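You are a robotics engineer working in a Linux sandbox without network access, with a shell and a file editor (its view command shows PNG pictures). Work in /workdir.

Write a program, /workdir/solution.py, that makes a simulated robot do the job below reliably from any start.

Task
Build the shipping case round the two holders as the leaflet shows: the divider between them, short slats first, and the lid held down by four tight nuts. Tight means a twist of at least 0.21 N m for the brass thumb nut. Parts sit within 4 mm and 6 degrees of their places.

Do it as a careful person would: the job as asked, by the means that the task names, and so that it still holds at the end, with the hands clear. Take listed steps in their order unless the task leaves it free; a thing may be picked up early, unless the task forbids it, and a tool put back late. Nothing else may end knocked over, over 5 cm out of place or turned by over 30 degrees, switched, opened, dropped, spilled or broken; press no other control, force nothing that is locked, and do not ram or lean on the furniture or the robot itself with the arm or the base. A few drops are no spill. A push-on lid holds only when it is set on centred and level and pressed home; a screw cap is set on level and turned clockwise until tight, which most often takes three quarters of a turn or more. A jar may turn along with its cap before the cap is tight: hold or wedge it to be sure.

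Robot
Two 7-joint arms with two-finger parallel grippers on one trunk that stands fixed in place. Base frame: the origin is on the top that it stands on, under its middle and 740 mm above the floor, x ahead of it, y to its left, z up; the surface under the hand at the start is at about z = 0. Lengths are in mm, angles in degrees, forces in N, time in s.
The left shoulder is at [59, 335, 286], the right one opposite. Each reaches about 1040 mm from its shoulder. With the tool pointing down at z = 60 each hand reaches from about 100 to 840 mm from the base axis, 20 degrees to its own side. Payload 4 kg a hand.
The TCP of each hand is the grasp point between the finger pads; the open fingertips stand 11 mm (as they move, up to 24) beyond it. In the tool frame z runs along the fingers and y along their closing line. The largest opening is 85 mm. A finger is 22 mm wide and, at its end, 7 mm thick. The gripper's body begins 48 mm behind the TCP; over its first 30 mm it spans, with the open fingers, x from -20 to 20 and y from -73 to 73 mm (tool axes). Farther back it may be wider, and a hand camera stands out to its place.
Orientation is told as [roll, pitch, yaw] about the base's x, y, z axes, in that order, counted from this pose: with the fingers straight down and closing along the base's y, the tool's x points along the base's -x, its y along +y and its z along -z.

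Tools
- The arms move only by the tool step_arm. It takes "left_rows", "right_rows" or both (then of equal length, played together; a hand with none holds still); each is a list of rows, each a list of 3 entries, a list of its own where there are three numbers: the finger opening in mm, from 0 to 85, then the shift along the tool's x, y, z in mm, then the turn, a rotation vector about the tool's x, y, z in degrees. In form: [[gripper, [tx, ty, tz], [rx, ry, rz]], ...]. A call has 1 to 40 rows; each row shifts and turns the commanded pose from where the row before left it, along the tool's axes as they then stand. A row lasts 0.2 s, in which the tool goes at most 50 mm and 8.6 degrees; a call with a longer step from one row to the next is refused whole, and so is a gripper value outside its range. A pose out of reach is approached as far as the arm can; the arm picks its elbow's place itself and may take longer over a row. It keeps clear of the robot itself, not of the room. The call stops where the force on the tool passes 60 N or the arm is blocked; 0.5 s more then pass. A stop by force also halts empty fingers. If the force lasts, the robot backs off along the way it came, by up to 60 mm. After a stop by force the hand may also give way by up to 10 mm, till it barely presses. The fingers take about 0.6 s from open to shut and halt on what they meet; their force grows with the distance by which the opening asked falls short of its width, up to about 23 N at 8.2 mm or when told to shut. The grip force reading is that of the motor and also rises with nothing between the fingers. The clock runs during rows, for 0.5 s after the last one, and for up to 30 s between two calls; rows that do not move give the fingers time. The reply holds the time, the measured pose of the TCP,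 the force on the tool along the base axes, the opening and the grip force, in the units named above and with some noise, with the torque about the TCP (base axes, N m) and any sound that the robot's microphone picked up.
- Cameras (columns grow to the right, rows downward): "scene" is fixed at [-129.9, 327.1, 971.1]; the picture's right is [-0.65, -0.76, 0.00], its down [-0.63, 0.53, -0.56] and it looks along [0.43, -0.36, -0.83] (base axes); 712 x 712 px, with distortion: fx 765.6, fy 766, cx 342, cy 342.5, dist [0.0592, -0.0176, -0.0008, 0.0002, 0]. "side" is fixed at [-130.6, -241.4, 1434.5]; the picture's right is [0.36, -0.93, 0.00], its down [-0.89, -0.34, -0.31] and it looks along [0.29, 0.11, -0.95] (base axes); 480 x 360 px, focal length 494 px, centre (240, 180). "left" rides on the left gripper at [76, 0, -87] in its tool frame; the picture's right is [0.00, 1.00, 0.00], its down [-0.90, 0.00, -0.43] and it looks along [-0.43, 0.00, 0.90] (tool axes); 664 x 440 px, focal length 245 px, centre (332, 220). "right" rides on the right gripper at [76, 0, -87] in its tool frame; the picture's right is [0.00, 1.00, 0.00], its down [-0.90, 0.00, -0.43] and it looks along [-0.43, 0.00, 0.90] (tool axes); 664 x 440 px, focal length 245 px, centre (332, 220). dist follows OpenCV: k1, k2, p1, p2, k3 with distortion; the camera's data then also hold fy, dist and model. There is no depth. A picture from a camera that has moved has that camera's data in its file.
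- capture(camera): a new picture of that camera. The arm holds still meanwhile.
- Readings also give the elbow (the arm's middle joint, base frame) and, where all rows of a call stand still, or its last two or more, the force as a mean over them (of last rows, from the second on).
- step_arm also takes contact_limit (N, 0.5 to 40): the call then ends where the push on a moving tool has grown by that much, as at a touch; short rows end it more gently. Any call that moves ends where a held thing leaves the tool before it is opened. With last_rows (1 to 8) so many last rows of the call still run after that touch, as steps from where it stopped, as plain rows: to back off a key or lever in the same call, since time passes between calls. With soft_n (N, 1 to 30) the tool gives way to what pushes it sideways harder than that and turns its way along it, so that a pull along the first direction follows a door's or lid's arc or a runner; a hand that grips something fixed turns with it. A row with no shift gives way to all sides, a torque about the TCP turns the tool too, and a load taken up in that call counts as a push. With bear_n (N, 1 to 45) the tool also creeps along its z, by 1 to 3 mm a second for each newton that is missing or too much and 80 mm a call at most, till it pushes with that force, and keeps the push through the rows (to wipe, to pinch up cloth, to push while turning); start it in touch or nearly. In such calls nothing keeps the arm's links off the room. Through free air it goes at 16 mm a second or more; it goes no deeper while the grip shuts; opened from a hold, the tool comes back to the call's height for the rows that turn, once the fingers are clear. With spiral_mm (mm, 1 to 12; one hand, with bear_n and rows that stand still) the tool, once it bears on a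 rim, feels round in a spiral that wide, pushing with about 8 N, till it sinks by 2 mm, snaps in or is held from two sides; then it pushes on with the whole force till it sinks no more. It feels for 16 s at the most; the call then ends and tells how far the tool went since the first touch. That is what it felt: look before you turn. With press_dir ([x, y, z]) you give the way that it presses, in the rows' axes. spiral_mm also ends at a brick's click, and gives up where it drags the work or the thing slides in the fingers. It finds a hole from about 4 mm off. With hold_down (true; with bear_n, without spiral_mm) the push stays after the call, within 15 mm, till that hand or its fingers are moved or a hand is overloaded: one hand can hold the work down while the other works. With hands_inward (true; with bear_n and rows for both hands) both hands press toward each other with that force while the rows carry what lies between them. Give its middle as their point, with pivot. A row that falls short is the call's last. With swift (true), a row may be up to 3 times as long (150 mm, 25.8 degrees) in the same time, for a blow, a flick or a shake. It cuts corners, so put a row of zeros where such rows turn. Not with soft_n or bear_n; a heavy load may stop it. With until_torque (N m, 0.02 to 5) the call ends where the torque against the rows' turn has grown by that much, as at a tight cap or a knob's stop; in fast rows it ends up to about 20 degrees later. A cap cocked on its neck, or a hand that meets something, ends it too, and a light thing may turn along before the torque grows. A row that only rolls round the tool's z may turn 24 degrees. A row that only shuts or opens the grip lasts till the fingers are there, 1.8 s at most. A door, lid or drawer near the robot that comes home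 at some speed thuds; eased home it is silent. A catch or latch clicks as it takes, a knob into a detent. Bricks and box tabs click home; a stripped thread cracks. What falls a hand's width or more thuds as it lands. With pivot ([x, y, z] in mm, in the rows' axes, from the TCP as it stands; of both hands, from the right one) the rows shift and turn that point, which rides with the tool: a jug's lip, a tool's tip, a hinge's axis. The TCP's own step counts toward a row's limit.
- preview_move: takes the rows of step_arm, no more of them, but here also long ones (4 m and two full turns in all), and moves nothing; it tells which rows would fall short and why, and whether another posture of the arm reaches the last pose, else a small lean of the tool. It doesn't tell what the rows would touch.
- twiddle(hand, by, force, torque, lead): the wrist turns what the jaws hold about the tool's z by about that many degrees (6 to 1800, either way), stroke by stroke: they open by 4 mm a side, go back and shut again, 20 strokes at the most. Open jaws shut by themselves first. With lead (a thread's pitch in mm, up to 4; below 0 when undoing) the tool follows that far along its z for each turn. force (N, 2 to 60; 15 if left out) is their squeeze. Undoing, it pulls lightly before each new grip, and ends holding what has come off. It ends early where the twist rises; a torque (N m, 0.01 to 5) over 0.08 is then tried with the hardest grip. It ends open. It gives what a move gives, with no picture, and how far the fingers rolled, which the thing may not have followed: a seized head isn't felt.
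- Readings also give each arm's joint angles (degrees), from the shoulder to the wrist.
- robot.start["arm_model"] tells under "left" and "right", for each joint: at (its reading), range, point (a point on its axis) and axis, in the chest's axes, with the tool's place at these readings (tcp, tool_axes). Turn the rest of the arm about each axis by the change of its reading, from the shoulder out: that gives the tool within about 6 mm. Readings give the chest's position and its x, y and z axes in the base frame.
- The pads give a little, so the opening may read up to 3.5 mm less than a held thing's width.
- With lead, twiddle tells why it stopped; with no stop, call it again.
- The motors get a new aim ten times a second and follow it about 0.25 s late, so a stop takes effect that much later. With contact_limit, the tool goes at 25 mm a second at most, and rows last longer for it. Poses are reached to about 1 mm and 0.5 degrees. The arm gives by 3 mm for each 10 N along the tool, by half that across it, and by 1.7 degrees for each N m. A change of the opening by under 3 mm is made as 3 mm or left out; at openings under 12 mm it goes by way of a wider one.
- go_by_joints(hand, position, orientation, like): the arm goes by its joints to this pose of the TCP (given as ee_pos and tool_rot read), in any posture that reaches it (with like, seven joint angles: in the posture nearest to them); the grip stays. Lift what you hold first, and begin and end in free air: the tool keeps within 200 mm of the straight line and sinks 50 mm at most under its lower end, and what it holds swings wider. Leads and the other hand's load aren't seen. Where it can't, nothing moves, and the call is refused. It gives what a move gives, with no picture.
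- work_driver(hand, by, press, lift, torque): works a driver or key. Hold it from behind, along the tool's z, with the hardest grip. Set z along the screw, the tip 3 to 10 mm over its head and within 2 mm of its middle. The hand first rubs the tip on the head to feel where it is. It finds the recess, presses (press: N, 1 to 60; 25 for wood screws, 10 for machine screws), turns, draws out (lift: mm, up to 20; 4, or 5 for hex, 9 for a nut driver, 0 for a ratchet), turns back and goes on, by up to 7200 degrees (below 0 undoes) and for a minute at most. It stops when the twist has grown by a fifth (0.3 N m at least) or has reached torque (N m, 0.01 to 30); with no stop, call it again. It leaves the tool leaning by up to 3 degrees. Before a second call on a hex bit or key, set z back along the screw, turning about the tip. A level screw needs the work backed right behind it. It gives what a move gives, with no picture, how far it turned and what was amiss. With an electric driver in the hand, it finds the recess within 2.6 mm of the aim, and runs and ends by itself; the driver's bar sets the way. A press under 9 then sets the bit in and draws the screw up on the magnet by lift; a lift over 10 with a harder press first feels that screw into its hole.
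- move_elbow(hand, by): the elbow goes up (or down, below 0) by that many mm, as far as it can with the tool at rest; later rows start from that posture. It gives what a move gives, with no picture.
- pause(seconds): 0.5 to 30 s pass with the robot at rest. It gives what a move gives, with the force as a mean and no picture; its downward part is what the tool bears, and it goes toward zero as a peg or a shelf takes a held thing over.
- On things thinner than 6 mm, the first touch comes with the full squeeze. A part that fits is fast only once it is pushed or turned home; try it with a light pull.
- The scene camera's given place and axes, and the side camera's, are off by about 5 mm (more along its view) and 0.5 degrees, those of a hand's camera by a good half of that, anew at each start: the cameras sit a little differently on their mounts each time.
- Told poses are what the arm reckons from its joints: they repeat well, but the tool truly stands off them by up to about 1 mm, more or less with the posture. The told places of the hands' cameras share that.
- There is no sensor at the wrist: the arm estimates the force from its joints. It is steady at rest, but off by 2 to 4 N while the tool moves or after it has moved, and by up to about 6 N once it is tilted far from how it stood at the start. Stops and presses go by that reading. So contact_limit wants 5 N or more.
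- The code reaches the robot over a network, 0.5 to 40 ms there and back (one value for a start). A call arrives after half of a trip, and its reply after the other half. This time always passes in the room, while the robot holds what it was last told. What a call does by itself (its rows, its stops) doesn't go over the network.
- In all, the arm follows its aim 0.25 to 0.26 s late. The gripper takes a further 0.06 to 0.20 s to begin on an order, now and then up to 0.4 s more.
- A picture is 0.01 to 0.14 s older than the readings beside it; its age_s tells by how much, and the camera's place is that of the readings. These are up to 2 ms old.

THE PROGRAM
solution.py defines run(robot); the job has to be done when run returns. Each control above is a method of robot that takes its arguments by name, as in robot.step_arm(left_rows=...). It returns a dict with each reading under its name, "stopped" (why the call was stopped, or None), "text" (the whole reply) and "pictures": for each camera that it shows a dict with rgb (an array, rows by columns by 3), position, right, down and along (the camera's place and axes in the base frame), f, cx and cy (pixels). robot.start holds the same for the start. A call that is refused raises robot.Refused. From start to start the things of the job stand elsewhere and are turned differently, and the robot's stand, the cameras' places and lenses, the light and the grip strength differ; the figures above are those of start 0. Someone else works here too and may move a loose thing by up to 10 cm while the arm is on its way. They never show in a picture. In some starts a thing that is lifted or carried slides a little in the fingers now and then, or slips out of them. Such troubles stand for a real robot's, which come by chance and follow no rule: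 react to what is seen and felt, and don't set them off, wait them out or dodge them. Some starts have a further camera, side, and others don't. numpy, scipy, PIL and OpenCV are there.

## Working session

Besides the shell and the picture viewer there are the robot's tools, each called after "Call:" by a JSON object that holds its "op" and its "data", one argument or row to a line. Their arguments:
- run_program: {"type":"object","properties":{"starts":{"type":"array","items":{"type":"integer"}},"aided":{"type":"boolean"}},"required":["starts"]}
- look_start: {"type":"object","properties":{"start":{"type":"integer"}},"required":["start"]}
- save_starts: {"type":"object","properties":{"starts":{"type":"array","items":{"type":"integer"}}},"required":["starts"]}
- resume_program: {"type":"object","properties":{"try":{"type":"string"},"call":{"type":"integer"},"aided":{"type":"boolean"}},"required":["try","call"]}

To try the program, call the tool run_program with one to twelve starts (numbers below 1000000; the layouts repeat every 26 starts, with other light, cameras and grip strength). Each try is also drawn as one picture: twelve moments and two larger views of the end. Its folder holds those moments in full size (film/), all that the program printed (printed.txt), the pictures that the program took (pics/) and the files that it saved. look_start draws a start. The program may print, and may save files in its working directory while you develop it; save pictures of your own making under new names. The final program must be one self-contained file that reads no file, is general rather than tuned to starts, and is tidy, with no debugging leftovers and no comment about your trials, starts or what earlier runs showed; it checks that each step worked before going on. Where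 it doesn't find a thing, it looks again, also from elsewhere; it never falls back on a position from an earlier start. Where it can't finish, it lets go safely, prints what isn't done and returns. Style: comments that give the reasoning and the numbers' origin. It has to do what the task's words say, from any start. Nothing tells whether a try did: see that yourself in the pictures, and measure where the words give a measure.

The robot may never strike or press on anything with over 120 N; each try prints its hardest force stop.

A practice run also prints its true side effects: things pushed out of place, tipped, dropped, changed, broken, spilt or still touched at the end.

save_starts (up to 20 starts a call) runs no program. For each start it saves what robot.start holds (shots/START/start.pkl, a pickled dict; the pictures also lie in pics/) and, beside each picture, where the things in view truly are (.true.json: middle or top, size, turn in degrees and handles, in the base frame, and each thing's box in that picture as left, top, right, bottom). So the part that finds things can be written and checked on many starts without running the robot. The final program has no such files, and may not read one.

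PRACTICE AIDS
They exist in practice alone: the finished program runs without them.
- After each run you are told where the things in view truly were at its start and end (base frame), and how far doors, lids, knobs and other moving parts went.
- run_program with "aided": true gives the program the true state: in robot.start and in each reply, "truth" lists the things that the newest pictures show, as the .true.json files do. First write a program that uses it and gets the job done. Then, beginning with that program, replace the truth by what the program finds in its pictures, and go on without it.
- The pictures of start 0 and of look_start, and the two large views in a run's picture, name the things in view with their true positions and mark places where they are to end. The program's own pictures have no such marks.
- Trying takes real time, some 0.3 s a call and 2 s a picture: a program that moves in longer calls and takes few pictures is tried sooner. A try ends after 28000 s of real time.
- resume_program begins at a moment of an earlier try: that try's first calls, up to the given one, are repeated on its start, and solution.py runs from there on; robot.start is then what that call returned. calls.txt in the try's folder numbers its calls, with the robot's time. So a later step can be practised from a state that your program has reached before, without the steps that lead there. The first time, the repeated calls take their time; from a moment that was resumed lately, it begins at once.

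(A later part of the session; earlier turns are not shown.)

```bash
cd /workdir && wc -l dev/p*.py && cat dev/p1_geometry.py
```

```text
  373 dev/p1_geometry.py
  412 dev/p2_vision.py
  215 dev/p3_arm.py
  726 dev/p4_job.py
 1726 total
"""Builds the shipping case: divider, two holders, twelve slats, lid and four thumb nuts.

All seeing is done with the hand cameras. Their mounts are calibrated first; after that every
part is found by laying its known edges over the pictures, on the table before it is gripped
and again in the fingers before it is set down. Lengths are in mm, angles in degrees; a pose
is a 4 x 4 matrix.
"""
import collections
import copy
import functools
import itertools

import cv2
import numpy as np
from scipy import ndimage
from scipy.spatial.transform import Rotation

# Sizes of the parts, triangulated from close pictures. The case's frame lies on the table
# under the middle of its floor, with x along the short side and y along the long one.
ROD_X, ROD_Y, ROD_TOP, ROD_RADIUS = 62.0, 103.0, 199.0, 4.0
PLATE_X, PLATE_Y = 77.0, 118.0          # half sizes of the floor and of the lid
FLOOR_TOP, RAIL_TOP, BLOCK_TOP = 12.0, 34.0, 36.0
SLAT_WIDTH, SLAT_HEIGHT, HOLE_RADIUS = 18.0, 27.0, 5.1
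LID_THICKNESS, HANDLE_TOP = 8.0, 34.0
LID_SEAT = FLOOR_TOP + 6 * SLAT_HEIGHT
NUT_RADIUS, NUT_HEIGHT, THREAD_PITCH = 13.0, 15.0, 1.25
NUT_SEAT = LID_SEAT + LID_THICKNESS
THREAD_TOP = 190.0                      # a nut slides over the rod's plain tip down to here
HOLDER_Y = 47.0                         # middles of the blocks that the holders go over
HOLDER_HEIGHT, HOLDER_TAPER = 158.0, 3.8
DIVIDER_HEIGHT, STAND_BOTTOM = 140.0, 6.0
RODS = [np.array([sx * ROD_X, sy * ROD_Y]) for sy in (-1, 1) for sx in (1, -1)]

X, Y, Z = np.eye(3)
GRAZING = 0.06                          # the sine of the flattest angle at which a face still shows


# ---------------------------------------------------------------- poses and solids

def pose(x=0.0, y=0.0, z=0.0, roll=0.0, pitch=0.0, yaw=0.0):
    out = np.eye(4)
    out[:3, :3] = Rotation.from_euler("xyz", [roll, pitch, yaw], degrees=True).as_matrix()
    out[:3, 3] = x, y, z
    return out


def twist(step):
    """The pose of a shift and a rotation vector."""
    out = pose(*step[:3])
    out[:3, :3] = Rotation.from_rotvec(step[3:], degrees=True).as_matrix()
    return out


def untwist(frame):
    return np.r_[frame[:3, 3], Rotation.from_matrix(frame[:3, :3]).as_rotvec(degrees=True)]


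def angles(frame):
    """Roll, pitch and yaw of a pose."""
    return Rotation.from_matrix(frame[:3, :3]).as_euler("xyz", degrees=True)


def shifted(frame, shift):
    """The pose moved along the base's axes."""
    return pose(*shift) @ frame


def inverse(frame):
    return np.linalg.inv(frame)


def carry(frame, points):
    return np.asarray(points, float) @ frame[:3, :3].T + frame[:3, 3]


def unit(vectors):
    vectors = np.asarray(vectors, float)
    return vectors / (np.linalg.norm(vectors, axis=-1, keepdims=True) + 1e-12)


def apart(a, b):
    """Level distance between two poses."""
    return float(np.linalg.norm(a[:2, 3] - b[:2, 3]))


def differ(a, b):
    """Whether two poses are more than 4 mm or 4 degrees apart."""
    return np.abs(untwist(inverse(a) @ b)).max() > 4


def box(xs, ys, zs, frame=np.eye(4)):
    """A solid: six planes (n, d), with n.p + d < 0 inside."""
    planes = [np.r_[sign * axis, -sign * bound]
              for axis, span in zip((X, Y, Z), (xs, ys, zs))
              for sign, bound in ((-1, min(span)), (1, max(span)))]
    return np.array(planes) @ inverse(frame)


def moved(solids, frame):
    return np.reshape(solids, (-1, 6, 4)) @ inverse(frame)


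def clearance(points, solids):
    """How far the points stay outside the solids (never more than the true distance)."""
    if len(solids) == 0:
        return np.inf
    depth = solids[:, :, :3] @ np.reshape(points, (-1, 3)).T + solids[:, :, 3:]
    return float(depth.max(axis=1).min())


def hidden(points, eye, solids, margin=1.0):
    """For each point: does the sight line from the eye pass through a solid before it?"""
    if len(solids) == 0:
        return np.zeros(len(points), bool)
    at_eye = (solids[:, :, :3] @ eye + solids[:, :, 3] - margin)[:, :, None]
    slope = solids[:, :, :3] @ (points - eye).T
    cut = -at_eye / np.where(np.abs(slope) < 1e-9, 1e-9, slope)
    enter = np.where(slope < 0, cut, 0.0).max(axis=1)
    leave = np.where(slope >= 0, cut, np.inf).min(axis=1)
    before = 1.0 - 4.0 / np.linalg.norm(points - eye, axis=1)
    return (enter < np.minimum(leave, before)).any(axis=0)


# ---------------------------------------------------------------- the gripper's shape

def finger_joint(opening):
    """(y, z) in the tool frame of the pin that carries a finger. It swings on a 57.5 mm link,
    which gives the stated 11 to 24 mm by which the tips stand beyond the TCP."""
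    y = 7.5 + opening / 2
    return y, -77.5 + np.sqrt(57.5 ** 2 - (y - 13.2) ** 2)


def tip_reach(opening):
    return finger_joint(opening)[1] + 44.5


def gripper_pieces(opening):
    """The gripper as boxes (x span, y span, z span, frame) in the tool frame."""
    y, z = finger_joint(opening)
    crank = np.radians(33.3) - np.arcsin((y - 13.2) / 57.5)
    elbow = (30.6 + 31.7 * np.cos(crank), -83.5 + 31.7 * np.sin(crank))
    links = [((13.2, -77.5), (y, z), 19.5, 6.0), (elbow, (y + 18, z - 6.5), 13.5, 6.0),
             ((y + 18, z - 6.5), (y, z), 11.0, 6.0), ((y + 3, z), (y - 2, z + 26), 11.0, 5.0)]
    pieces = []
    for side in (pose(), pose(yaw=180)):
        pieces.append(((-11, 11), (opening / 2, opening / 2 + 7), (z + 5, z + 44.5), side))
        for (y0, z0), (y1, z1), half_x, half in links:
            along = pose(0, y0, z0, roll=np.degrees(np.arctan2(y0 - y1, z1 - z0)))
            length = np.hypot(y1 - y0, z1 - z0)
            pieces.append(((-half_x, half_x), (-half, half), (-half, length + 2), side @ along))
    pieces.append(((-38, 38), (-38, 38), (-150, -64), pose()))      # the palm
    return pieces


CAMERA_AND_WRIST = [((58, 96), (-22, 22), (-115, -78), pose()), ((-48, 85), (-48, 48), (-350, -135), pose())]


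@functools.cache
def hand_solids(opening):
    return np.array([box(*piece) for piece in gripper_pieces(opening) + CAMERA_AND_WRIST])


@functools.cache
def hand_points(opening):
    """Points all over the hand, for testing how near it comes to things."""
    clouds = []
    for *spans, frame in gripper_pieces(opening) + CAMERA_AND_WRIST:
        ticks = [np.linspace(a, b, int(np.clip(abs(b - a) // 9 + 2, 3, 6))) for a, b in spans]
        clouds.append(carry(frame, list(itertools.product(*ticks))))
    return np.vstack(clouds)


# ---------------------------------------------------------------- the parts' shapes

def edge(a, b, faces, count=None, drop=(0, 0, 0), radius=0.0):
    """Sample points of a straight edge, as rows of: point, direction, the normals of the two
    faces that meet there, the way across the second face, and a radius for the flank of a rod.
    The edge shows where either normal reaches GRAZING toward the eye; so a shortened normal
    asks for a squarer view of its face."""
    a, b = np.array(a, float), np.array(b, float)
    length = np.linalg.norm(b - a)
    count = count or int(np.clip(length // 6, 2, 30))
    inset = min(0.3, 3.0 / length)
    return [np.r_[a + (b - a) * t, unit(b - a), faces[0], faces[1], drop, radius]
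            for t in np.linspace(inset, 1 - inset, count)]


def ring(x, y, z, radius, count=16, normal=Z, rim=False):
    """The edge of a hole in a level face; or a disc's rim, which also shows from the disc's side."""
    turns = np.linspace(0, 2 * np.pi, count, endpoint=False)
    return [np.r_[x + radius * c, y + radius * s, z, -s, c, 0, normal, (c, s, 0) if rim else normal, 0, 0, 0, 0]
            for c, s in zip(np.cos(turns), np.sin(turns))]


def placed(rows, frame):
    return [np.r_[carry(frame, row[:3]), np.ravel(row[3:15].reshape(4, 3) @ frame[:3, :3].T), row[15]] for row in rows]


def top_face(xs, ys, z, height, ends=None):
    """The four upper edges of a block."""
    down = (0, 0, -height)
    rows = []
    for x, out in zip(sorted(xs), (-X, X)):
        rows += edge((x, ys[0], z), (x, ys[1], z), (Z, out), ends, down)
    for y, out in zip(sorted(ys), (-Y, Y)):
        rows += edge((xs[0], y, z), (xs[1], y, z), (Z, out), None, down)
    return rows


class Shape:
    """A kind of part. Its origin is the middle of its underside and the fingers close along its y.

    groups: sets of edges, each of which has to show; least: the share of them that the pictures have
    to bear out; solids: the room it fills; inner: points on its material; feet: the points that have
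    to find their seat; width: what the fingers span; rest: the origin's height on the table;
    period: the turn after which it looks the same.

    For a part that has fallen, spines: one of each kind of its long edges; holds: frames at which
    the fingers can close along y, each with the width there; flip: how it can be turned over
    and still be the same."""

    def __init__(self, name, groups, least=0.0, solids=(), inner=(), feet=(), width=0.0, rest=0.0, period=180,
                 spines=(), holds=(), flip=np.eye(4)):
        self.name, self.least, self.width, self.rest, self.period = name, least, width, rest, period
        self.edges = np.array([np.r_[row, k] for k, rows in enumerate(groups) for row in rows])
        self.solids, self.inner, self.feet = np.array(solids), np.array(inner, float), np.array(feet, float)
        self.spines, self.holds, self.flip = np.array(spines, float), holds, flip


def slat_shape(name, span):
    """The holes lie at x = +-span, 15 mm from the ends. A face's outline counts where the face is
    seen at 14 degrees or more, its holes from 42 degrees on."""
    x, y, z = span + 15, SLAT_WIDTH / 2, SLAT_HEIGHT / 2
    flanks, ends, holes = [], {-1: [], 1: []}, {-1: [], 1: []}
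    for roll, side in itertools.product((0, 90, 180, 270), (-1, 1)):
        face, (half, out) = pose(z=z, roll=roll), (z, y) if roll % 180 else (y, z)
        flanks += placed(edge((-x, side * half, out), (x, side * half, out), (Z / 4, side * Y / 20),
                              None, -2 * out * Z), face)
        ends[side] += placed(edge((side * x, -half, out), (side * x, half, out), (Z / 4, side * X / 20),
                                  4, -2 * out * Z), face)
        if roll % 180 == 0:
            holes[side] += placed(ring(side * span, 0, out, HOLE_RADIUS, 12, Z / 11), face)
    holds = [(pose(along, 0, z, roll=roll), width) for along in np.linspace(-span, span, int(span // 10) + 1)
             for roll, width in ((0, SLAT_WIDTH), (90, SLAT_HEIGHT))]
    return Shape(name, [flanks, *ends.values(), *holes.values()], 0.7, [box((-x, x), (-y, y), (0, 2 * z))],
                 [(along, 0, z) for along in np.linspace(12 - span, span - 12, 9)], [(span, 0, 0), (-span, 0, 0)],
                 SLAT_WIDTH, spines=[((-x, y, 0), (x, y, 0))], holds=holds, flip=pose(z=2 * z, roll=180))


def lid_shape():
    """The long side and the handle run along x."""
    xs, ys, top = (-PLATE_Y, PLATE_Y), (-PLATE_X, PLATE_X), LID_THICKNESS
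    groups = [top_face(xs, ys, top, top), [row for y, x in RODS for row in ring(x, y, top, HOLE_RADIUS, 20)]]
    solids = [box(xs, ys, (0, top)), box((-50, 50), (-9, 9), (top, HANDLE_TOP))]
    return Shape("lid", groups, 0.65, solids, [(x, y, top) for x in (-85, 85) for y in (-66, 0, 66)],
                 [(x, y, 0) for y, x in RODS], 18.0, spines=[[(x, y, top) for x in xs] for y in ys],
                 holds=[(pose(x, 0, HANDLE_TOP - 12), 18.0) for x in (-38, 38)])


def case_shape():
    floor, rods = top_face((-PLATE_X, PLATE_X), (-PLATE_Y, PLATE_Y), FLOOR_TOP, FLOOR_TOP), []
    solids = [box((-PLATE_X, PLATE_X), (-PLATE_Y, PLATE_Y), (0, FLOOR_TOP))]
    for y in (-12.0, -5.8, 5.8, 12.0):      # the rails beside the divider's slot
        floor += edge((-40, y, RAIL_TOP), (40, y, RAIL_TOP), (Z, Z), 8)
    for x, y in RODS:
        for side in (-1, 1):            # the tips are sampled densely: under the lid nothing else shows
            rods += edge((x, y, 30), (x, y, NUT_SEAT), (Z, Z), 28, radius=side * ROD_RADIUS)
            rods += edge((x, y, NUT_SEAT + 3), (x, y, ROD_TOP), (Z, Z), 6, radius=side * ROD_RADIUS)
        rods += ring(x, y, ROD_TOP, ROD_RADIUS - 1, 12)
        solids.append(box((x - 4, x + 4), (y - 4, y + 4), (0, ROD_TOP)))
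    return Shape("case", [floor, rods], 0.5, solids, [(x, y, FLOOR_TOP) for x in (-55, 55) for y in (-70, 0, 70)])


def holder_shape():
    """An open tube of four 7 mm boards with notched ends; it widens upward. The wide boards face y."""
    def on_wide(x, z, depth=0.0):
        return x, 29.9 + 0.065 * z - depth, z

    def on_narrow(y, z, depth=0.0):
        return 33.4 + 0.0886 * z - depth, y, z

    wide_top = [(-47.7, 157.7), (-41.5, 157.7), (-26.9, 144.6), (26.9, 144.6), (41.5, 157.7), (47.7, 157.7)]
    narrow_top = [(-28.4, 156.5), (-17.3, 146.5), (17.3, 146.5), (28.4, 156.5)]
    wide_foot = [(-29, 0), (-16.3, 13.2), (16.3, 13.2), (29, 0)]
    narrow_foot = [(-19, 4), (-9.5, 14), (9.5, 14), (19, 4)]
    groups, solids, inner = [], [], []
    for turn in (pose(), pose(yaw=180)):
        wide, narrow, end = carry(turn, unit([(0, 1, -0.065), (1, 0, -0.089), (-1, 0, -0.081)]))
        lines = [([on_board(*point, depth) for point in top], (Z, Z if depth else out)) for depth in (0, 6.8)
                 for on_board, top, out in ((on_wide, wide_top, wide), (on_narrow, narrow_top, narrow))]
        lines += [([on_wide(-35, 0), on_wide(*wide_top[0])], (wide, end)),
                  ([on_wide(35, 0), on_wide(*wide_top[-1])], (wide, narrow)),
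                  ([on_wide(*point) for point in wide_foot], (wide, wide)),
                  ([on_narrow(*point) for point in narrow_foot], (narrow, narrow))]
        groups.append([row for line, faces in lines for a, b in itertools.pairwise(carry(turn, line))
                       for row in edge(a, b, faces, int(min(np.linalg.norm(b - a) // 5 + 1, 12)))])
        inner += list(carry(turn, [on_wide(x, 144.6, 3.4) for x in (-20, 20)] + [on_narrow(y, 146.5, 3.4) for y in (-10, 10)]))
        for low, high, half in ((0, 75, 38), (75, 145, 44)):
            solids.append(box((-half, half), (-7, 0), (low, high), turn @ pose(y=29.9, roll=-HOLDER_TAPER)))
            solids.append(box((-7, 0), (6 - half, half - 6), (low, high), turn @ pose(x=33.4, pitch=5)))
        solids += [box((34 * x, 48 * x), (25, 40), (144, HOLDER_HEIGHT), turn) for x in (-1, 1)]
    # It can be taken round the outside where it is narrow enough, clear of the hand holes at half height.
    holds = [(pose(z=z), 2 * on_wide(0, z)[1]) for z in (25, 40, 55, 120)]
    holds += [(pose(z=z, yaw=90), 2 * on_narrow(0, z)[0]) for z in (25, 40, 55)]
    return Shape("holder", groups, 0.55, solids, inner, [(x, y, 0) for x in (-27, 27) for y in (-22, 22)], 7.5, holds=holds,
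                 spines=[(on_wide(-35, 0), on_wide(*wide_top[0])), (on_wide(35, 0), on_wide(*wide_top[-1]))])


def divider_shape():
    top = DIVIDER_HEIGHT
    edges = top_face((-50, 50), (-3, 3), top, top, ends=2)
    for sx, sy in itertools.product((-1, 1), repeat=2):
        edges += edge((50 * sx, 3 * sy, 30), (50 * sx, 3 * sy, top), (sx * X, sy * Y), 10)
    return Shape("divider", [edges], 0.6, [box((-50, 50), (-3, 3), (0, top))],
                 [(x, 0, z) for x in (-42, 0, 42) for z in (60, 100, top)],
                 [(-40, 0, 0), (40, 0, 0)], 6.0, rest=STAND_BOTTOM, spines=[((50, 3, 0), (50, 3, top))],
                 holds=[(pose(x, 0, z), 6.0) for x in (-38, 0, 38) for z in (12, 70, top - 12)],
                 flip=pose(z=top, roll=180))


def nut_shapes():
    """A knurled disc on a collar of 18 by 5 mm, in each of NUT_LIES with the edges that then show well."""
    upright = [ring(0, 0, NUT_HEIGHT, NUT_RADIUS, 32), ring(0, 0, NUT_HEIGHT, 4.1, 16)]
    upside_down = ring(0, 0, 5, 13.3, 32, -Z) + ring(0, 0, 0, 5.1, 16, -Z)
    on_side = (ring(0, 0, NUT_HEIGHT, 13.3, 24, rim=True) + ring(0, 0, 5, 13.3, 24, -Z, True) + ring(0, 0, 0, 9, 12, -Z, True)
               + ring(0, 0, NUT_HEIGHT, 4.1, 12) + ring(0, 0, 0, 5.1, 12, -Z))
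    for side in (-1, 1):
        on_side += edge((0, 0, 5), (0, 0, NUT_HEIGHT), (Z, Z), 3, radius=side * 13.3)
    return [Shape("nut", [placed(rows, lie) for rows in groups], least, [box((-12, 12), (-12, 12), (0, NUT_HEIGHT), lie)],
                  carry(lie, [row[:3] for row in ring(0, 0, z, 8.5, 6)]), [(0, 0, 0)], 2 * NUT_RADIUS, period=period)
            for lie, (groups, least, z, period) in zip(NUT_LIES, ((upright, 0.6, NUT_HEIGHT, 0), ([on_side], 0.45, 10, 360),
                                                                  ([upside_down], 0.6, 5, 0)))]


def leaflet_shape():
    """An A3 sheet on a board that faces -x: its sides and its foot, and the printed frame 10 mm inside."""
    edges = [row for y, z in ((210, 0), (200, 10)) for a, b in itertools.pairwise([(-y, 290), (-y, z), (y, z), (y, 290)])
             for row in edge((0, *a), (0, *b), (-X, -X))]
    return Shape("leaflet", [edges], solids=[box((-1, 5), (-214, 214), (-5, 310))])


# The ways a nut can rest, each a quarter turn from the last: upright, on its side and upside down
NUT_LIES = [pose(), pose(-10, 0, NUT_RADIUS, pitch=90), pose(z=NUT_HEIGHT, pitch=180)]
NUT_SHAPES = nut_shapes()
NUT, SHORT, LONG = NUT_SHAPES[0], slat_shape("short slat", ROD_X), slat_shape("long slat", ROD_Y)
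LID, CASE, HOLDER, DIVIDER, LEAFLET = lid_shape(), case_shape(), holder_shape(), divider_shape(), leaflet_shape()


class Part:
    """A shape at a pose. support is the share of its edges that the pictures bore out; it is astray
    if it doesn't stand on the table as it was laid out."""

    def __init__(self, shape, frame, support=1.0, astray=False):
        self.shape, self.pose, self.support, self.astray = shape, frame, support, astray

    def solids(self):
        return moved(self.shape.solids, self.pose)

    def resting(self):
        """Its pose set flat on the table, if that is how it stands, so that a fit's small errors
        don't add up from look to look."""
        x, y, _ = carry(self.pose, self.shape.edges[:, :3].mean(axis=0) * Z)
        return self.pose if self.astray else pose(x, y, self.shape.rest, yaw=angles(self.pose)[2])


def joined(*solids):
    return np.concatenate([np.zeros((0, 6, 4))] + [np.reshape(some, (-1, 6, 4)) for some in solids])


def solids_of(parts):
    return joined(*(part.solids() for part in parts))
```

```bash
cd /workdir && cat dev/p2_vision.py
```

```text
# ---------------------------------------------------------------- seeing

def sample(image, pixels):
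    """The image at fractional pixel places."""
    flat = np.reshape(pixels, (-1, pixels.shape[-2], 2)).astype(np.float32)
    out = np.concatenate([cv2.remap(image, flat[first:first + 30000], None, cv2.INTER_LINEAR,       # remap's limit
                                    borderMode=cv2.BORDER_REPLICATE) for first in range(0, len(flat), 30000)])
    return out.reshape(pixels.shape[:-1] + image.shape[2:])


def edge_field(image, blur):
    """Edges as double-angle vectors of length 0 to 1. Summed along a line's normal they
    reward an edge that runs with the line and punish one that crosses it."""
    gx, gy = (cv2.Sobel(image, cv2.CV_32F, *order, scale=1 / 8) for order in ((1, 0), (0, 1)))
    xx, yy, xy = (gx * gx).sum(2), (gy * gy).sum(2), (gx * gy).sum(2)
    field = np.dstack([xx - yy, 2 * xy]) / (xx + yy + 9.0 ** 2)[..., None]    # grain stays under 9 a pixel
    return cv2.GaussianBlur(field, (0, 0), blur)


def camera_pose(picture):
    frame = pose(*picture["position"])
    frame[:3, :3] = Rotation.from_matrix(np.array([picture[key] for key in ("right", "down", "along")]).T).as_matrix()
    return frame


class View:
    """A hand camera's picture. holder is the camera's told pose on the tool, mount the correction
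    to that, and load the solids of what the fingers hold, in the tool frame."""

    def __init__(self, picture, holder, mount, opening, load=()):
        self.image = cv2.GaussianBlur(np.asarray(picture["rgb"], np.float32), (0, 0), 0.5)
        self.focal = picture["f"]
        self.centre = np.array([picture["cx"], picture["cy"]]) - 0.5
        self.told = camera_pose(picture)
        self.camera, self.tool = self.told @ twist(mount), self.told @ inverse(holder)
        self.opening, self.load = opening, load
        # Wood and brass are redder than the green mat, whose own tint depends on the camera.
        red, green = self.image[..., 0], self.image[..., 1]
        warmth = (red - green) / (red + green + 20)
        self.warmth = warmth - np.percentile(warmth[:240][green[:240] > 40], 12)

    @property
    def eye(self):
        return self.camera[:3, 3]

    def from_tool(self, tool):
        """The same camera with the tool at another pose."""
        view = copy.copy(self)
        view.camera, view.tool = tool @ inverse(self.tool) @ self.camera, tool
        return view

    def in_hand(self):
        """The view counted from the tool, for looking at what rides in the fingers."""
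        view = self.from_tool(pose())
        view.load = ()
        return view

    def depth(self, points):
        return (points - self.eye) @ self.camera[:3, 2]

    def project(self, points):
        local = (points - self.eye) @ self.camera[:3, :3]
        return local[..., :2] / np.maximum(local[..., 2:], 1.0) * self.focal + self.centre

    def within(self, pixels, border=4):
        height, width = self.image.shape[:2]
        return ((pixels >= border) & (pixels < (width - border, height - border))).all(axis=-1)

    def sees(self, points, solids=()):
        fingers = hand_solids(round(self.opening))[:-len(CAMERA_AND_WRIST)]
        blocks = joined(moved(joined(fingers, self.load), self.tool), solids)
        return self.within(self.project(points)) & (self.depth(points) > 20) & ~hidden(points, self.eye, blocks)

    def free(self):
        """1 where the picture isn't covered by the gripper, 0 there and along its border."""
        free = np.pad(np.ones(np.subtract(self.image.shape[:2], 2), np.float32), 1)
        for *spans, frame in gripper_pieces(self.opening):
            corners = carry(frame, list(itertools.product(*spans)))
            corners[:, 2] = np.maximum(corners[:, 2], -85)      # the rest is behind the camera
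            hull = cv2.convexHull(self.project(carry(self.tool, corners)).astype(np.int32))
            cv2.fillConvexPoly(free, hull, 0)
        return cv2.erode(free, np.ones((9, 9), np.uint8))

    def field(self):
        return edge_field(self.image, 1.0) * self.free[..., None]

    def plane(self, xs, ys, z):
        """Pixels of a level grid of points."""
        grid = np.stack(np.broadcast_arrays(xs[None, :], ys[:, None], z), axis=-1)
        return self.project(grid)


def trace(view, edges, frame):
    """Where a part's edge samples lie, in space and in the picture, and their normals there."""
    points, along = carry(frame, edges[:, :3]), edges[:, 3:6] @ frame[:3, :3].T
    points = points + edges[:, 15:16] * unit(np.cross(along, view.eye - points))
    pixels = view.project(points)
    normals = unit(view.project(points + 0.1 * along) - pixels)[:, ::-1] * (1, -1)
    return points, pixels, normals


def usable_edges(view, edges, frame, solids):
    """The samples that this view shows, without those whose side face is seen so nearly
    edge-on that its two edges blur into one."""
    points, pixels, normals = trace(view, edges, frame)
    sight = unit(view.eye - points) @ frame[:3, :3]
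    first, second = (edges[:, 6:9] * sight).sum(1), (edges[:, 9:12] * sight).sum(1)
    flank = np.abs(((view.project(points + edges[:, 12:15] @ frame[:3, :3].T) - pixels) * normals).sum(1))
    blurred = (second > 0) & (flank > 0.4) & (flank < 3.0)
    facing = (np.maximum(first, second) > GRAZING) | (edges[:, 15] != 0)
    return edges[facing & ~blurred & view.sees(points, solids)]


def find_steps(view, pixels, normals, reach):
    """Along each normal, the offset of the best colour step within reach, and its steepness."""
    ticks = np.arange(-reach - 2.5, reach + 2.51, 0.25)
    line = pixels[:, None] + normals[:, None] * ticks[:, None]
    along = (normals[:, ::-1] * (1, -1))[:, None]
    profile = sum(sample(view.image, line + k * along) for k in (-0.8, 0, 0.8)) / 3

    def steepness(values):
        return 4 * np.linalg.norm(ndimage.gaussian_filter1d(values, 1.5, axis=1, order=1), axis=2)

    slope = steepness(profile)
    peaks = (slope == ndimage.maximum_filter1d(slope, 5, axis=1)) & (np.abs(ticks) <= reach + 0.5)
    merit = np.sqrt(slope) * peaks / (1 + 0.5 * (ticks / reach) ** 2)
    best, rows = merit.argmax(1), np.arange(len(pixels))
    # The lens blurs light, not grey levels: only with the gamma undone is the step's middle
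    # where the edge is.
    slope_of_light = steepness((profile / 255) ** 2.2) * (np.abs(ticks - ticks[best, None]) <= 1.75)
    weight = np.maximum(slope_of_light - 0.6 * slope_of_light.max(1, keepdims=True), 0) + 1e-12
    return (weight * ticks).sum(1) / weight.sum(1), slope[rows, best] * (merit[rows, best] > 0)


LYING = (10, 10, 1.0, 0.3, 0.3, 6)      # how far a fit may move a part that rests on something level
FAR = (7, 4, 2.5, 1.5, 1.5)             # the pixels searched in each round of a fit that starts some mm off


def fit(shape, guess, views, freedom=LYING, solids=(), reaches=(4, 2.5, 1.5, 1.5)):
    """Moves the shape from the guess until its edges lie on the pictures' edges."""
    step, stiffness = np.zeros(6), np.diag(1 / np.array(freedom, float) ** 2)
    edges = [usable_edges(view, shape.edges, guess, solids) for view in views]
    pairs = [(view, rows) for view, rows in zip(views, edges) if len(rows)]
    if sum(map(len, edges)) < 12:
        return Part(shape, guess, 0.0)
    for reach in reaches:
        frame, slopes, offsets, strengths, slack = guess @ twist(step), [], [], [], []
        for view, rows in pairs:
            points, pixels, normals = trace(view, rows, frame)
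            offset, strength = find_steps(view, pixels, normals, reach)
            outward = (normals * (pixels - view.centre)).sum(1, keepdims=True)
            by_shift = np.hstack([normals * view.focal, -outward]) @ view.camera[:3, :3].T
            by_shift /= view.depth(points)[:, None]
            by_turn = np.radians(np.cross(points - frame[:3, 3], by_shift))
            slopes.append(np.hstack([by_shift @ guess[:3, :3], by_turn @ guess[:3, :3]]))
            offsets.append(offset)
            strengths.append(strength)
            slack.append(0.55 + 0.2 * view.focal / view.depth(points))      # the shapes are good to 0.2 mm
        slopes, offsets, found = np.vstack(slopes), np.hstack(offsets), np.hstack(strengths) > 5
        change = np.zeros(6)
        for scale in (reach, reach / 2, reach / 4, reach / 4):
            weight = found / (1 + ((offsets - slopes @ change) / scale) ** 2) ** 2 / 0.7 ** 2
            change = np.linalg.solve(slopes.T * weight @ slopes + stiffness,
                                     slopes.T * weight @ offsets - stiffness @ step)
        step = step + change
    agrees, groups = found & (np.abs(offsets - slopes @ change) < np.hstack(slack)), np.vstack(edges)[:, 16]
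    shown = [k for k in set(groups) if np.sum(groups == k) > np.sum(shape.edges[:, 16] == k) / 3]
    support = min([agrees.mean()] + [agrees[groups == k].mean() + 0.3 for k in shown])
    return Part(shape, guess @ twist(step), float(support))


def woodenness(part, views, solids=()):
    """The share of the part's inner points that don't show the mat's colour."""
    points, votes = carry(part.pose, part.shape.inner), []
    for view in views:
        pixels = view.project(points)
        bright = sample(view.image, pixels)[:, 0] > 225         # where the red is clipped, the colour is lost
        votes += list(((sample(view.warmth, pixels) > 0.045) | bright)[view.sees(points, solids)])
    return float(np.mean(votes)) if votes else 0.0


def level_template(shape, yaw):
    """The shape's level upper edges, turned: their places, their heights in steps of 4 mm below the
    topmost one, and their normals as double-angle vectors."""
    rows = shape.edges[(np.abs(shape.edges[:, 5]) < 0.8) & (shape.edges[:, [8, 11]].max(axis=1) > 0.01)]
    turn = pose(z=shape.rest, yaw=yaw)
    points, along = carry(turn, rows[:, :3]), rows[:, 3:6] @ turn[:3, :3].T
    double = 2 * np.arctan2(along[:, 0], -along[:, 1])
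    top = points[:, 2].max()
    heights = np.round(top - 4 * np.round((top - points[:, 2]) / 4 - 1e-6), 1)
    return points[:, :2], heights, np.c_[np.cos(double), np.sin(double)].astype(np.float32)


def candidates(shape, views, region, count):
    """Rough poses of a shape that rests on the table in region = (x0, x1, y0, y1). The pictures
    are laid onto the planes of its edges, where only edges at that height agree between them."""
    cell = 2.0 if shape.period else 1.0
    places, heights, _ = level_template(shape, 0)
    extent = np.linalg.norm(places, axis=1).max()
    pad = int(extent / cell) + 2
    xs, ys = (np.arange(a - pad * cell, b + pad * cell, cell) for a, b in (region[:2], region[2:]))
    fields = {z: np.zeros((len(ys), len(xs), 3), np.float32) for z in set(heights)}
    for view in views:
        for z, total in fields.items():
            pixels = view.plane(xs, ys, z)
            seen = cv2.erode(sample(view.free, pixels), np.ones((5, 5), np.uint8))
            total += np.dstack([edge_field(sample(view.image, pixels), 0.9) * seen[..., None], seen])
    fields = {z: [total[..., k] / np.maximum(total[..., 2], 1) for k in (0, 1)] for z, total in fields.items()}
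    best = np.full((len(ys) - 2 * pad, len(xs) - 2 * pad), -1.0, np.float32)
    best_yaw = np.zeros_like(best)
    for yaw in np.arange(0, shape.period or 1, np.degrees(1.8 * cell / extent)):
        score = np.zeros_like(best)
        places, heights, normals = level_template(shape, yaw)
        for (i, j), z, normal in zip(np.round(places / cell).astype(int) + pad, heights, normals):
            for field, weight in zip(fields[z], normal):
                score += weight * field[j:j + best.shape[0], i:i + best.shape[1]]
        score /= len(places)
        best_yaw[score > best] = yaw
        best = np.maximum(best, score)
    rows, columns = np.nonzero((best == ndimage.maximum_filter(best, 7)) & (best > 0.1))
    order = np.argsort(-best[rows, columns])[:count]
    return [Part(shape, pose(xs[columns[k] + pad], ys[rows[k] + pad], shape.rest, yaw=best_yaw[rows[k], columns[k]]))
            for k in order]


def nut_candidates(views, region, solids, level=0.0):
    """Rough poses of nuts that may lie any way. On its side a nut has few plain edges, but brass has far
    less blue in it than the mat or the lid, so it is looked for as a spot of that colour."""
    xs, ys = (np.arange(a - 24, b + 25, 2.0) for a, b in (region[:2], region[2:]))
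    layers = []
    for view in views:
        pixels = view.plane(xs, ys, level + 10)
        red, _, blue = np.moveaxis(sample(view.image, pixels), 2, 0)
        layers.append(np.ma.array((red - blue) / (red + blue + 20), mask=sample(view.free, pixels) < 1))
    brass, radius = np.ma.median(np.ma.stack(layers), axis=0).filled(0), 2 * np.hypot(*np.mgrid[-11:12, -11:12])
    score = (cv2.filter2D(brass, -1, (radius < 9) / np.sum(radius < 9))
             - ndimage.percentile_filter(brass, 70, footprint=(radius > 18) & (radius < 23)))[12:-12, 12:-12]
    least = 0.2 if level else 0.12      # the ends of the lid's handle are yellowish too
    spots = sorted((-score[j, i], xs[i + 12], ys[j + 12])
                   for j, i in np.argwhere((score == ndimage.maximum_filter(score, 11)) & (score > least)))
    spots = [(x, y) for _, x, y in spots if clearance([x, y, level + 10], solids) > 5][:5]
    return [Part(shape, pose(x, y, level, yaw=yaw))
            for x, y in spots for shape in NUT_SHAPES for yaw in range(0, shape.period or 1, 30)]


def clearest(fits, views, count, solids, gap):
    """Up to count of the fits that are well borne out and whose inner points keep that gap from the solids."""
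    parts = []
    for part in sorted(fits, key=lambda part: -part.support):
        inner = carry(part.pose, part.shape.inner)
        if (part.support >= part.shape.least and woodenness(part, views, solids) > 0.75
                and clearance(inner, solids_of(parts)) > 5 and clearance(inner, solids) > gap):
            parts.append(part)
    return parts[:count]


def detect(guesses, views, count, solids):
    """Up to count of the guessed parts, as they truly rest. Heights come out right to 1.5 mm, so
    a fit that sinks or rises farther counts for less."""
    fits = [fit(guess.shape, guess.pose, views, solids=solids, reaches=(4, 4, 2.5, 1.5, 1.5)) for guess in guesses]
    for part, guess in zip(fits, guesses):
        part.support -= max(abs(part.pose[2, 3] - guess.pose[2, 3]) - 1.5, 0) / 10
        part.astray = guess.pose[2, 3] > guess.shape.rest
    return clearest(fits, views, count, solids, 1)


def edge_strength(view, points, along):
    """How plainly the picture shows edges that run through the points in those directions."""
    pixels = view.project(points)
    x, y = np.moveaxis(unit(view.project(points + along) - pixels), -1, 0)
    return (sample(view.field, pixels) * np.stack([y * y - x * x, -2 * x * y], axis=-1)).sum(-1)


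def stray_lines(view, parts):
    """The picture's straight lines that are no edges of the gripper or of these parts, as pairs of pixels."""
    free = view.free.copy()
    for part in parts:
        places, along = part.shape.edges[:, :3], part.shape.edges[:, 3:6]
        strokes = carry(part.pose, np.stack([places - 5 * along, places + 5 * along], axis=1))
        cv2.polylines(free, np.round(view.project(strokes[view.depth(strokes[:, 0]) > 50])).astype(np.int32), False, 0, 2)
    ends = cv2.createLineSegmentDetector().detect(view.image[..., 0].astype(np.uint8))[0].reshape(-1, 2, 2)
    clear = sample(free, np.linspace(ends[:, 0], ends[:, 1], 10, axis=1)).mean(axis=1) > 0.3
    return ends[clear & (np.linalg.norm(ends[:, 0] - ends[:, 1], axis=1) > 22) & sample(view.free, ends).all(axis=1)]


def stray_edges(views, parts, solids):
    """The plainest straight edges over the table that belong to none of the parts and solids, as pairs
    of end points. Each line in one picture is cut with the planes of the lines in the others."""
    fans, found = [], []
    for view in views:
        ends = stray_lines(view, parts)
        rays = np.dstack([(ends - view.centre) / view.focal, np.ones((len(ends), 2))]) @ view.camera[:3, :3].T
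        fans.append((view.eye, unit(rays), unit(np.cross(rays[:, 0], rays[:, 1]))))
    for (eye, rays, planes), (other_eye, other_rays, other_planes) in itertools.permutations(fans, 2):
        a, b = np.nonzero(np.abs(planes @ other_planes.T) < 0.97)       # planes that cross at 14 degrees or more
        depth = (other_planes[b] @ (other_eye - eye))[:, None, None] / (rays[a] @ other_planes[b, :, None] + 1e-9)
        ends = eye + depth * rays[a]
        toward = unit(ends.mean(axis=1) - other_eye)[:, :, None]
        overlap = (other_rays[b] @ toward).min(axis=(1, 2)) > other_rays.prod(axis=1).sum(axis=1)[b]
        length = np.linalg.norm(ends[:, 0] - ends[:, 1], axis=1)
        over_table = ((ends > (60, -720, 3)) & (ends < (680, 720, 260))).all(axis=(1, 2))
        found.append(ends[overlap & over_table & (length > 45) & (length < 245)])
    ends = np.vstack(found)
    points = ends[:, :1] + np.linspace(0.05, 0.95, 8)[:, None] * (ends[:, 1:] - ends[:, :1])
    clear = np.all([(points @ solid[:, :3].T + solid[:, 3]).max(axis=2) > 3 for solid in solids], axis=0).mean(axis=1) > 0.5
    ends, points = ends[clear], points[clear]
    along = unit(ends[:, 1:] - ends[:, :1])
    score = sum(np.maximum(edge_strength(view, points, along).mean(axis=1), 0) ** 2 for view in views)
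    score, chosen = score * np.linalg.norm(ends[:, 0] - ends[:, 1], axis=1) ** 0.25, []
    for _ in range(min(len(ends), 90)):     # a line's other pieces count for less once it has been chosen
        best = ends[score.argmax()]
        in_line = np.linalg.norm(np.cross(ends - best[0], unit(best[1] - best[0])), axis=2).max(axis=1) < 4
        same = np.minimum(np.abs(ends - best).max(axis=(1, 2)), np.abs(ends - best[::-1]).max(axis=(1, 2))) < 15
        score[in_line] *= np.where(same[in_line], 0, 0.8)
        chosen.append(best)
    return chosen


def line_frame(start, end):
    """A frame at start whose x points to end."""
    frame = pose(*start)
    frame[:3, :3] = Rotation.align_vectors([end - start], [X])[0].as_matrix()
    return frame


def detect_astray(shape, views, strays, count, solids, leniency):
    """Up to count parts of this shape in any pose: one of its long edges is laid along a stray
    edge, end to end, and it is turned about that in steps that move it by 8 mm."""
    rows = shape.edges[::max(1, len(shape.edges) // 90)]
    girth = np.abs(carry(inverse(line_frame(*shape.spines[0])), rows[:, :3])[:, 1:]).max()
    rolls = np.array([pose(roll=roll) for roll in np.arange(0, 360, np.degrees(8 / girth))])
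    guesses, fits = [], []
    for ends, spine in itertools.product(strays, shape.spines):
        frames = np.vstack([line_frame(*seen) @ rolls @ inverse(line_frame(*own))
                            for seen in (ends, ends[::-1]) for own in (spine, spine[::-1])])
        points, along, first, second = (rows[:, k:k + 3] @ frames[:, :3, :3].transpose(0, 2, 1) for k in (0, 3, 6, 9))
        points += frames[:, None, :3, 3]
        total, shown = 0, 1
        for view in views:
            sight = unit(view.eye - points)
            facing = np.maximum((first * sight).sum(2), (second * sight).sum(2)) > GRAZING
            total, shown = total + (edge_strength(view, points, along) * facing).sum(1), shown + facing.sum(1)
        score = total / shown * (points[..., 2].min(axis=1) > -5)
        guesses += [(score[k], frames[k]) for k in np.argsort(-score)[:2]]
    for _, frame in sorted(guesses, key=lambda guess: -guess[0]):
        inner = carry(frame, shape.inner)
        new = all(np.linalg.norm(carry(part.pose, shape.inner).mean(0) - inner.mean(0)) > 5 for part in fits)
        if new and clearance(inner, solids) > -2.5 and len(fits) < 12 + 6 * count:
            for reaches in ((5, 4, 2.5, 1.5), (4, 2.5, 1.5, 1.5)):
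                part = fit(shape, frame, views, (8,) * 6, solids, reaches)
                frame = part.pose
            fits.append(Part(shape, frame @ shape.flip if frame[2, 2] < 0 else frame, part.support + leniency, True))
    return clearest(fits, views, count, solids, -2)       # it may lean on something


def holes_in(view, z):
    """Middles of the dark round holes in the faces that lie z above the table."""
    xs, ys = np.arange(60.0, 560), np.arange(-700.0, 700)
    pixels = view.plane(xs, ys, z)
    sharp = np.linalg.norm(np.gradient(pixels, axis=1), axis=2) > 0.45      # a hole spans 4 pixels or more
    red = sample(view.image[..., 0], pixels)
    radius = np.hypot(*np.mgrid[-8:9, -8:9])
    core = cv2.filter2D(red, -1, (radius < 3.3) / np.sum(radius < 3.3))
    collar = cv2.erode(cv2.GaussianBlur(red, (0, 0), 0.8), ((radius > 6.6) & (radius < 7.6)).astype(np.uint8))
    contrast = (collar - core) / (collar + 20) * (sharp & view.within(pixels, 12))
    hole = Shape("hole", [ring(0, 0, 0, HOLE_RADIUS, 24)])
    fits = [fit(hole, pose(xs[i], ys[j], z), [view], (5, 5, 0.01, 0.01, 0.01, 0.01), reaches=(2, 1.5))
            for j, i in zip(*np.nonzero((contrast == ndimage.maximum_filter(contrast, 11)) & (contrast > 0.25)))]
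    return [part.pose[:3, 3] for part in fits if part.support > 0.85]


def calibrate(views):
    """The correction of a hand camera's told pose that makes the slats' and the lid's holes
    stand still from view to view. Also gives how many sightings agree with it."""
    sightings = [(k, place) for k, view in enumerate(views) for place in holes_in(view, SLAT_HEIGHT)]
    holes, used = [], set()
    for _, place in sightings:          # no two holes are nearer than 30 mm to each other
        near = [n for n, (_, other) in enumerate(sightings) if n not in used and np.linalg.norm(other - place) < 17]
        if len({sightings[n][0] for n in near}) == len(near) >= 3:
            used.update(near)
            holes.append([sightings[n] for n in near])
    if len(holes) < 4:
        return np.zeros(6), 0
    which = np.array([(n, k) for n, seen in enumerate(holes) for k, _ in seen])
    pixels = np.array([views[k].project(place) for seen in holes for k, place in seen])
    told = np.array([view.told for view in views])
    # The unknowns are the mount's shift and turn and the holes' places, each with a prior.
    prior = np.r_[np.zeros(6), np.ravel([seen[0][1] for seen in holes])]
    spread = np.r_[5, 5, 8, 0.5, 0.5, 0.5, np.full(3 * len(holes), 50.0)]

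    def errors(values):
        cameras = inverse(told @ twist(values[:6]))[which[:, 1]]
        local = np.einsum("nij,nj->ni", cameras[:, :3, :3], values[6:].reshape(-1, 3)[which[:, 0]]) + cameras[:, :3, 3]
        return np.r_[np.ravel(local[:, :2] / local[:, 2:] * views[0].focal + views[0].centre - pixels),
                     0.3 * (values - prior) / spread]

    values = prior.copy()
    for scales in ((10, 5, 2, 1), (3, 1.5, 0.8, 0.8)):
        for scale in scales:
            error = errors(values)
            slopes = np.array([(errors(values + 1e-3 * axis) - error) / 1e-3 for axis in np.eye(len(values))]).T
            weight = 1 / (1 + (error / scale) ** 2)
            weight[pixels.size:] = 1
            values -= np.linalg.solve(slopes.T * weight @ slopes, slopes.T * weight @ error)
        # Now it is plain which holes are the lid's. Their known heights fix the mount along its view.
        prior[8::3] = np.where(values[8::3] > (SLAT_HEIGHT + LID_THICKNESS) / 2, SLAT_HEIGHT, LID_THICKNESS)
        spread[8::3] = 0.2
    return values[:6], int(np.sum(np.abs(errors(values)[:pixels.size]).reshape(-1, 2).max(axis=1) < 0.8))
```

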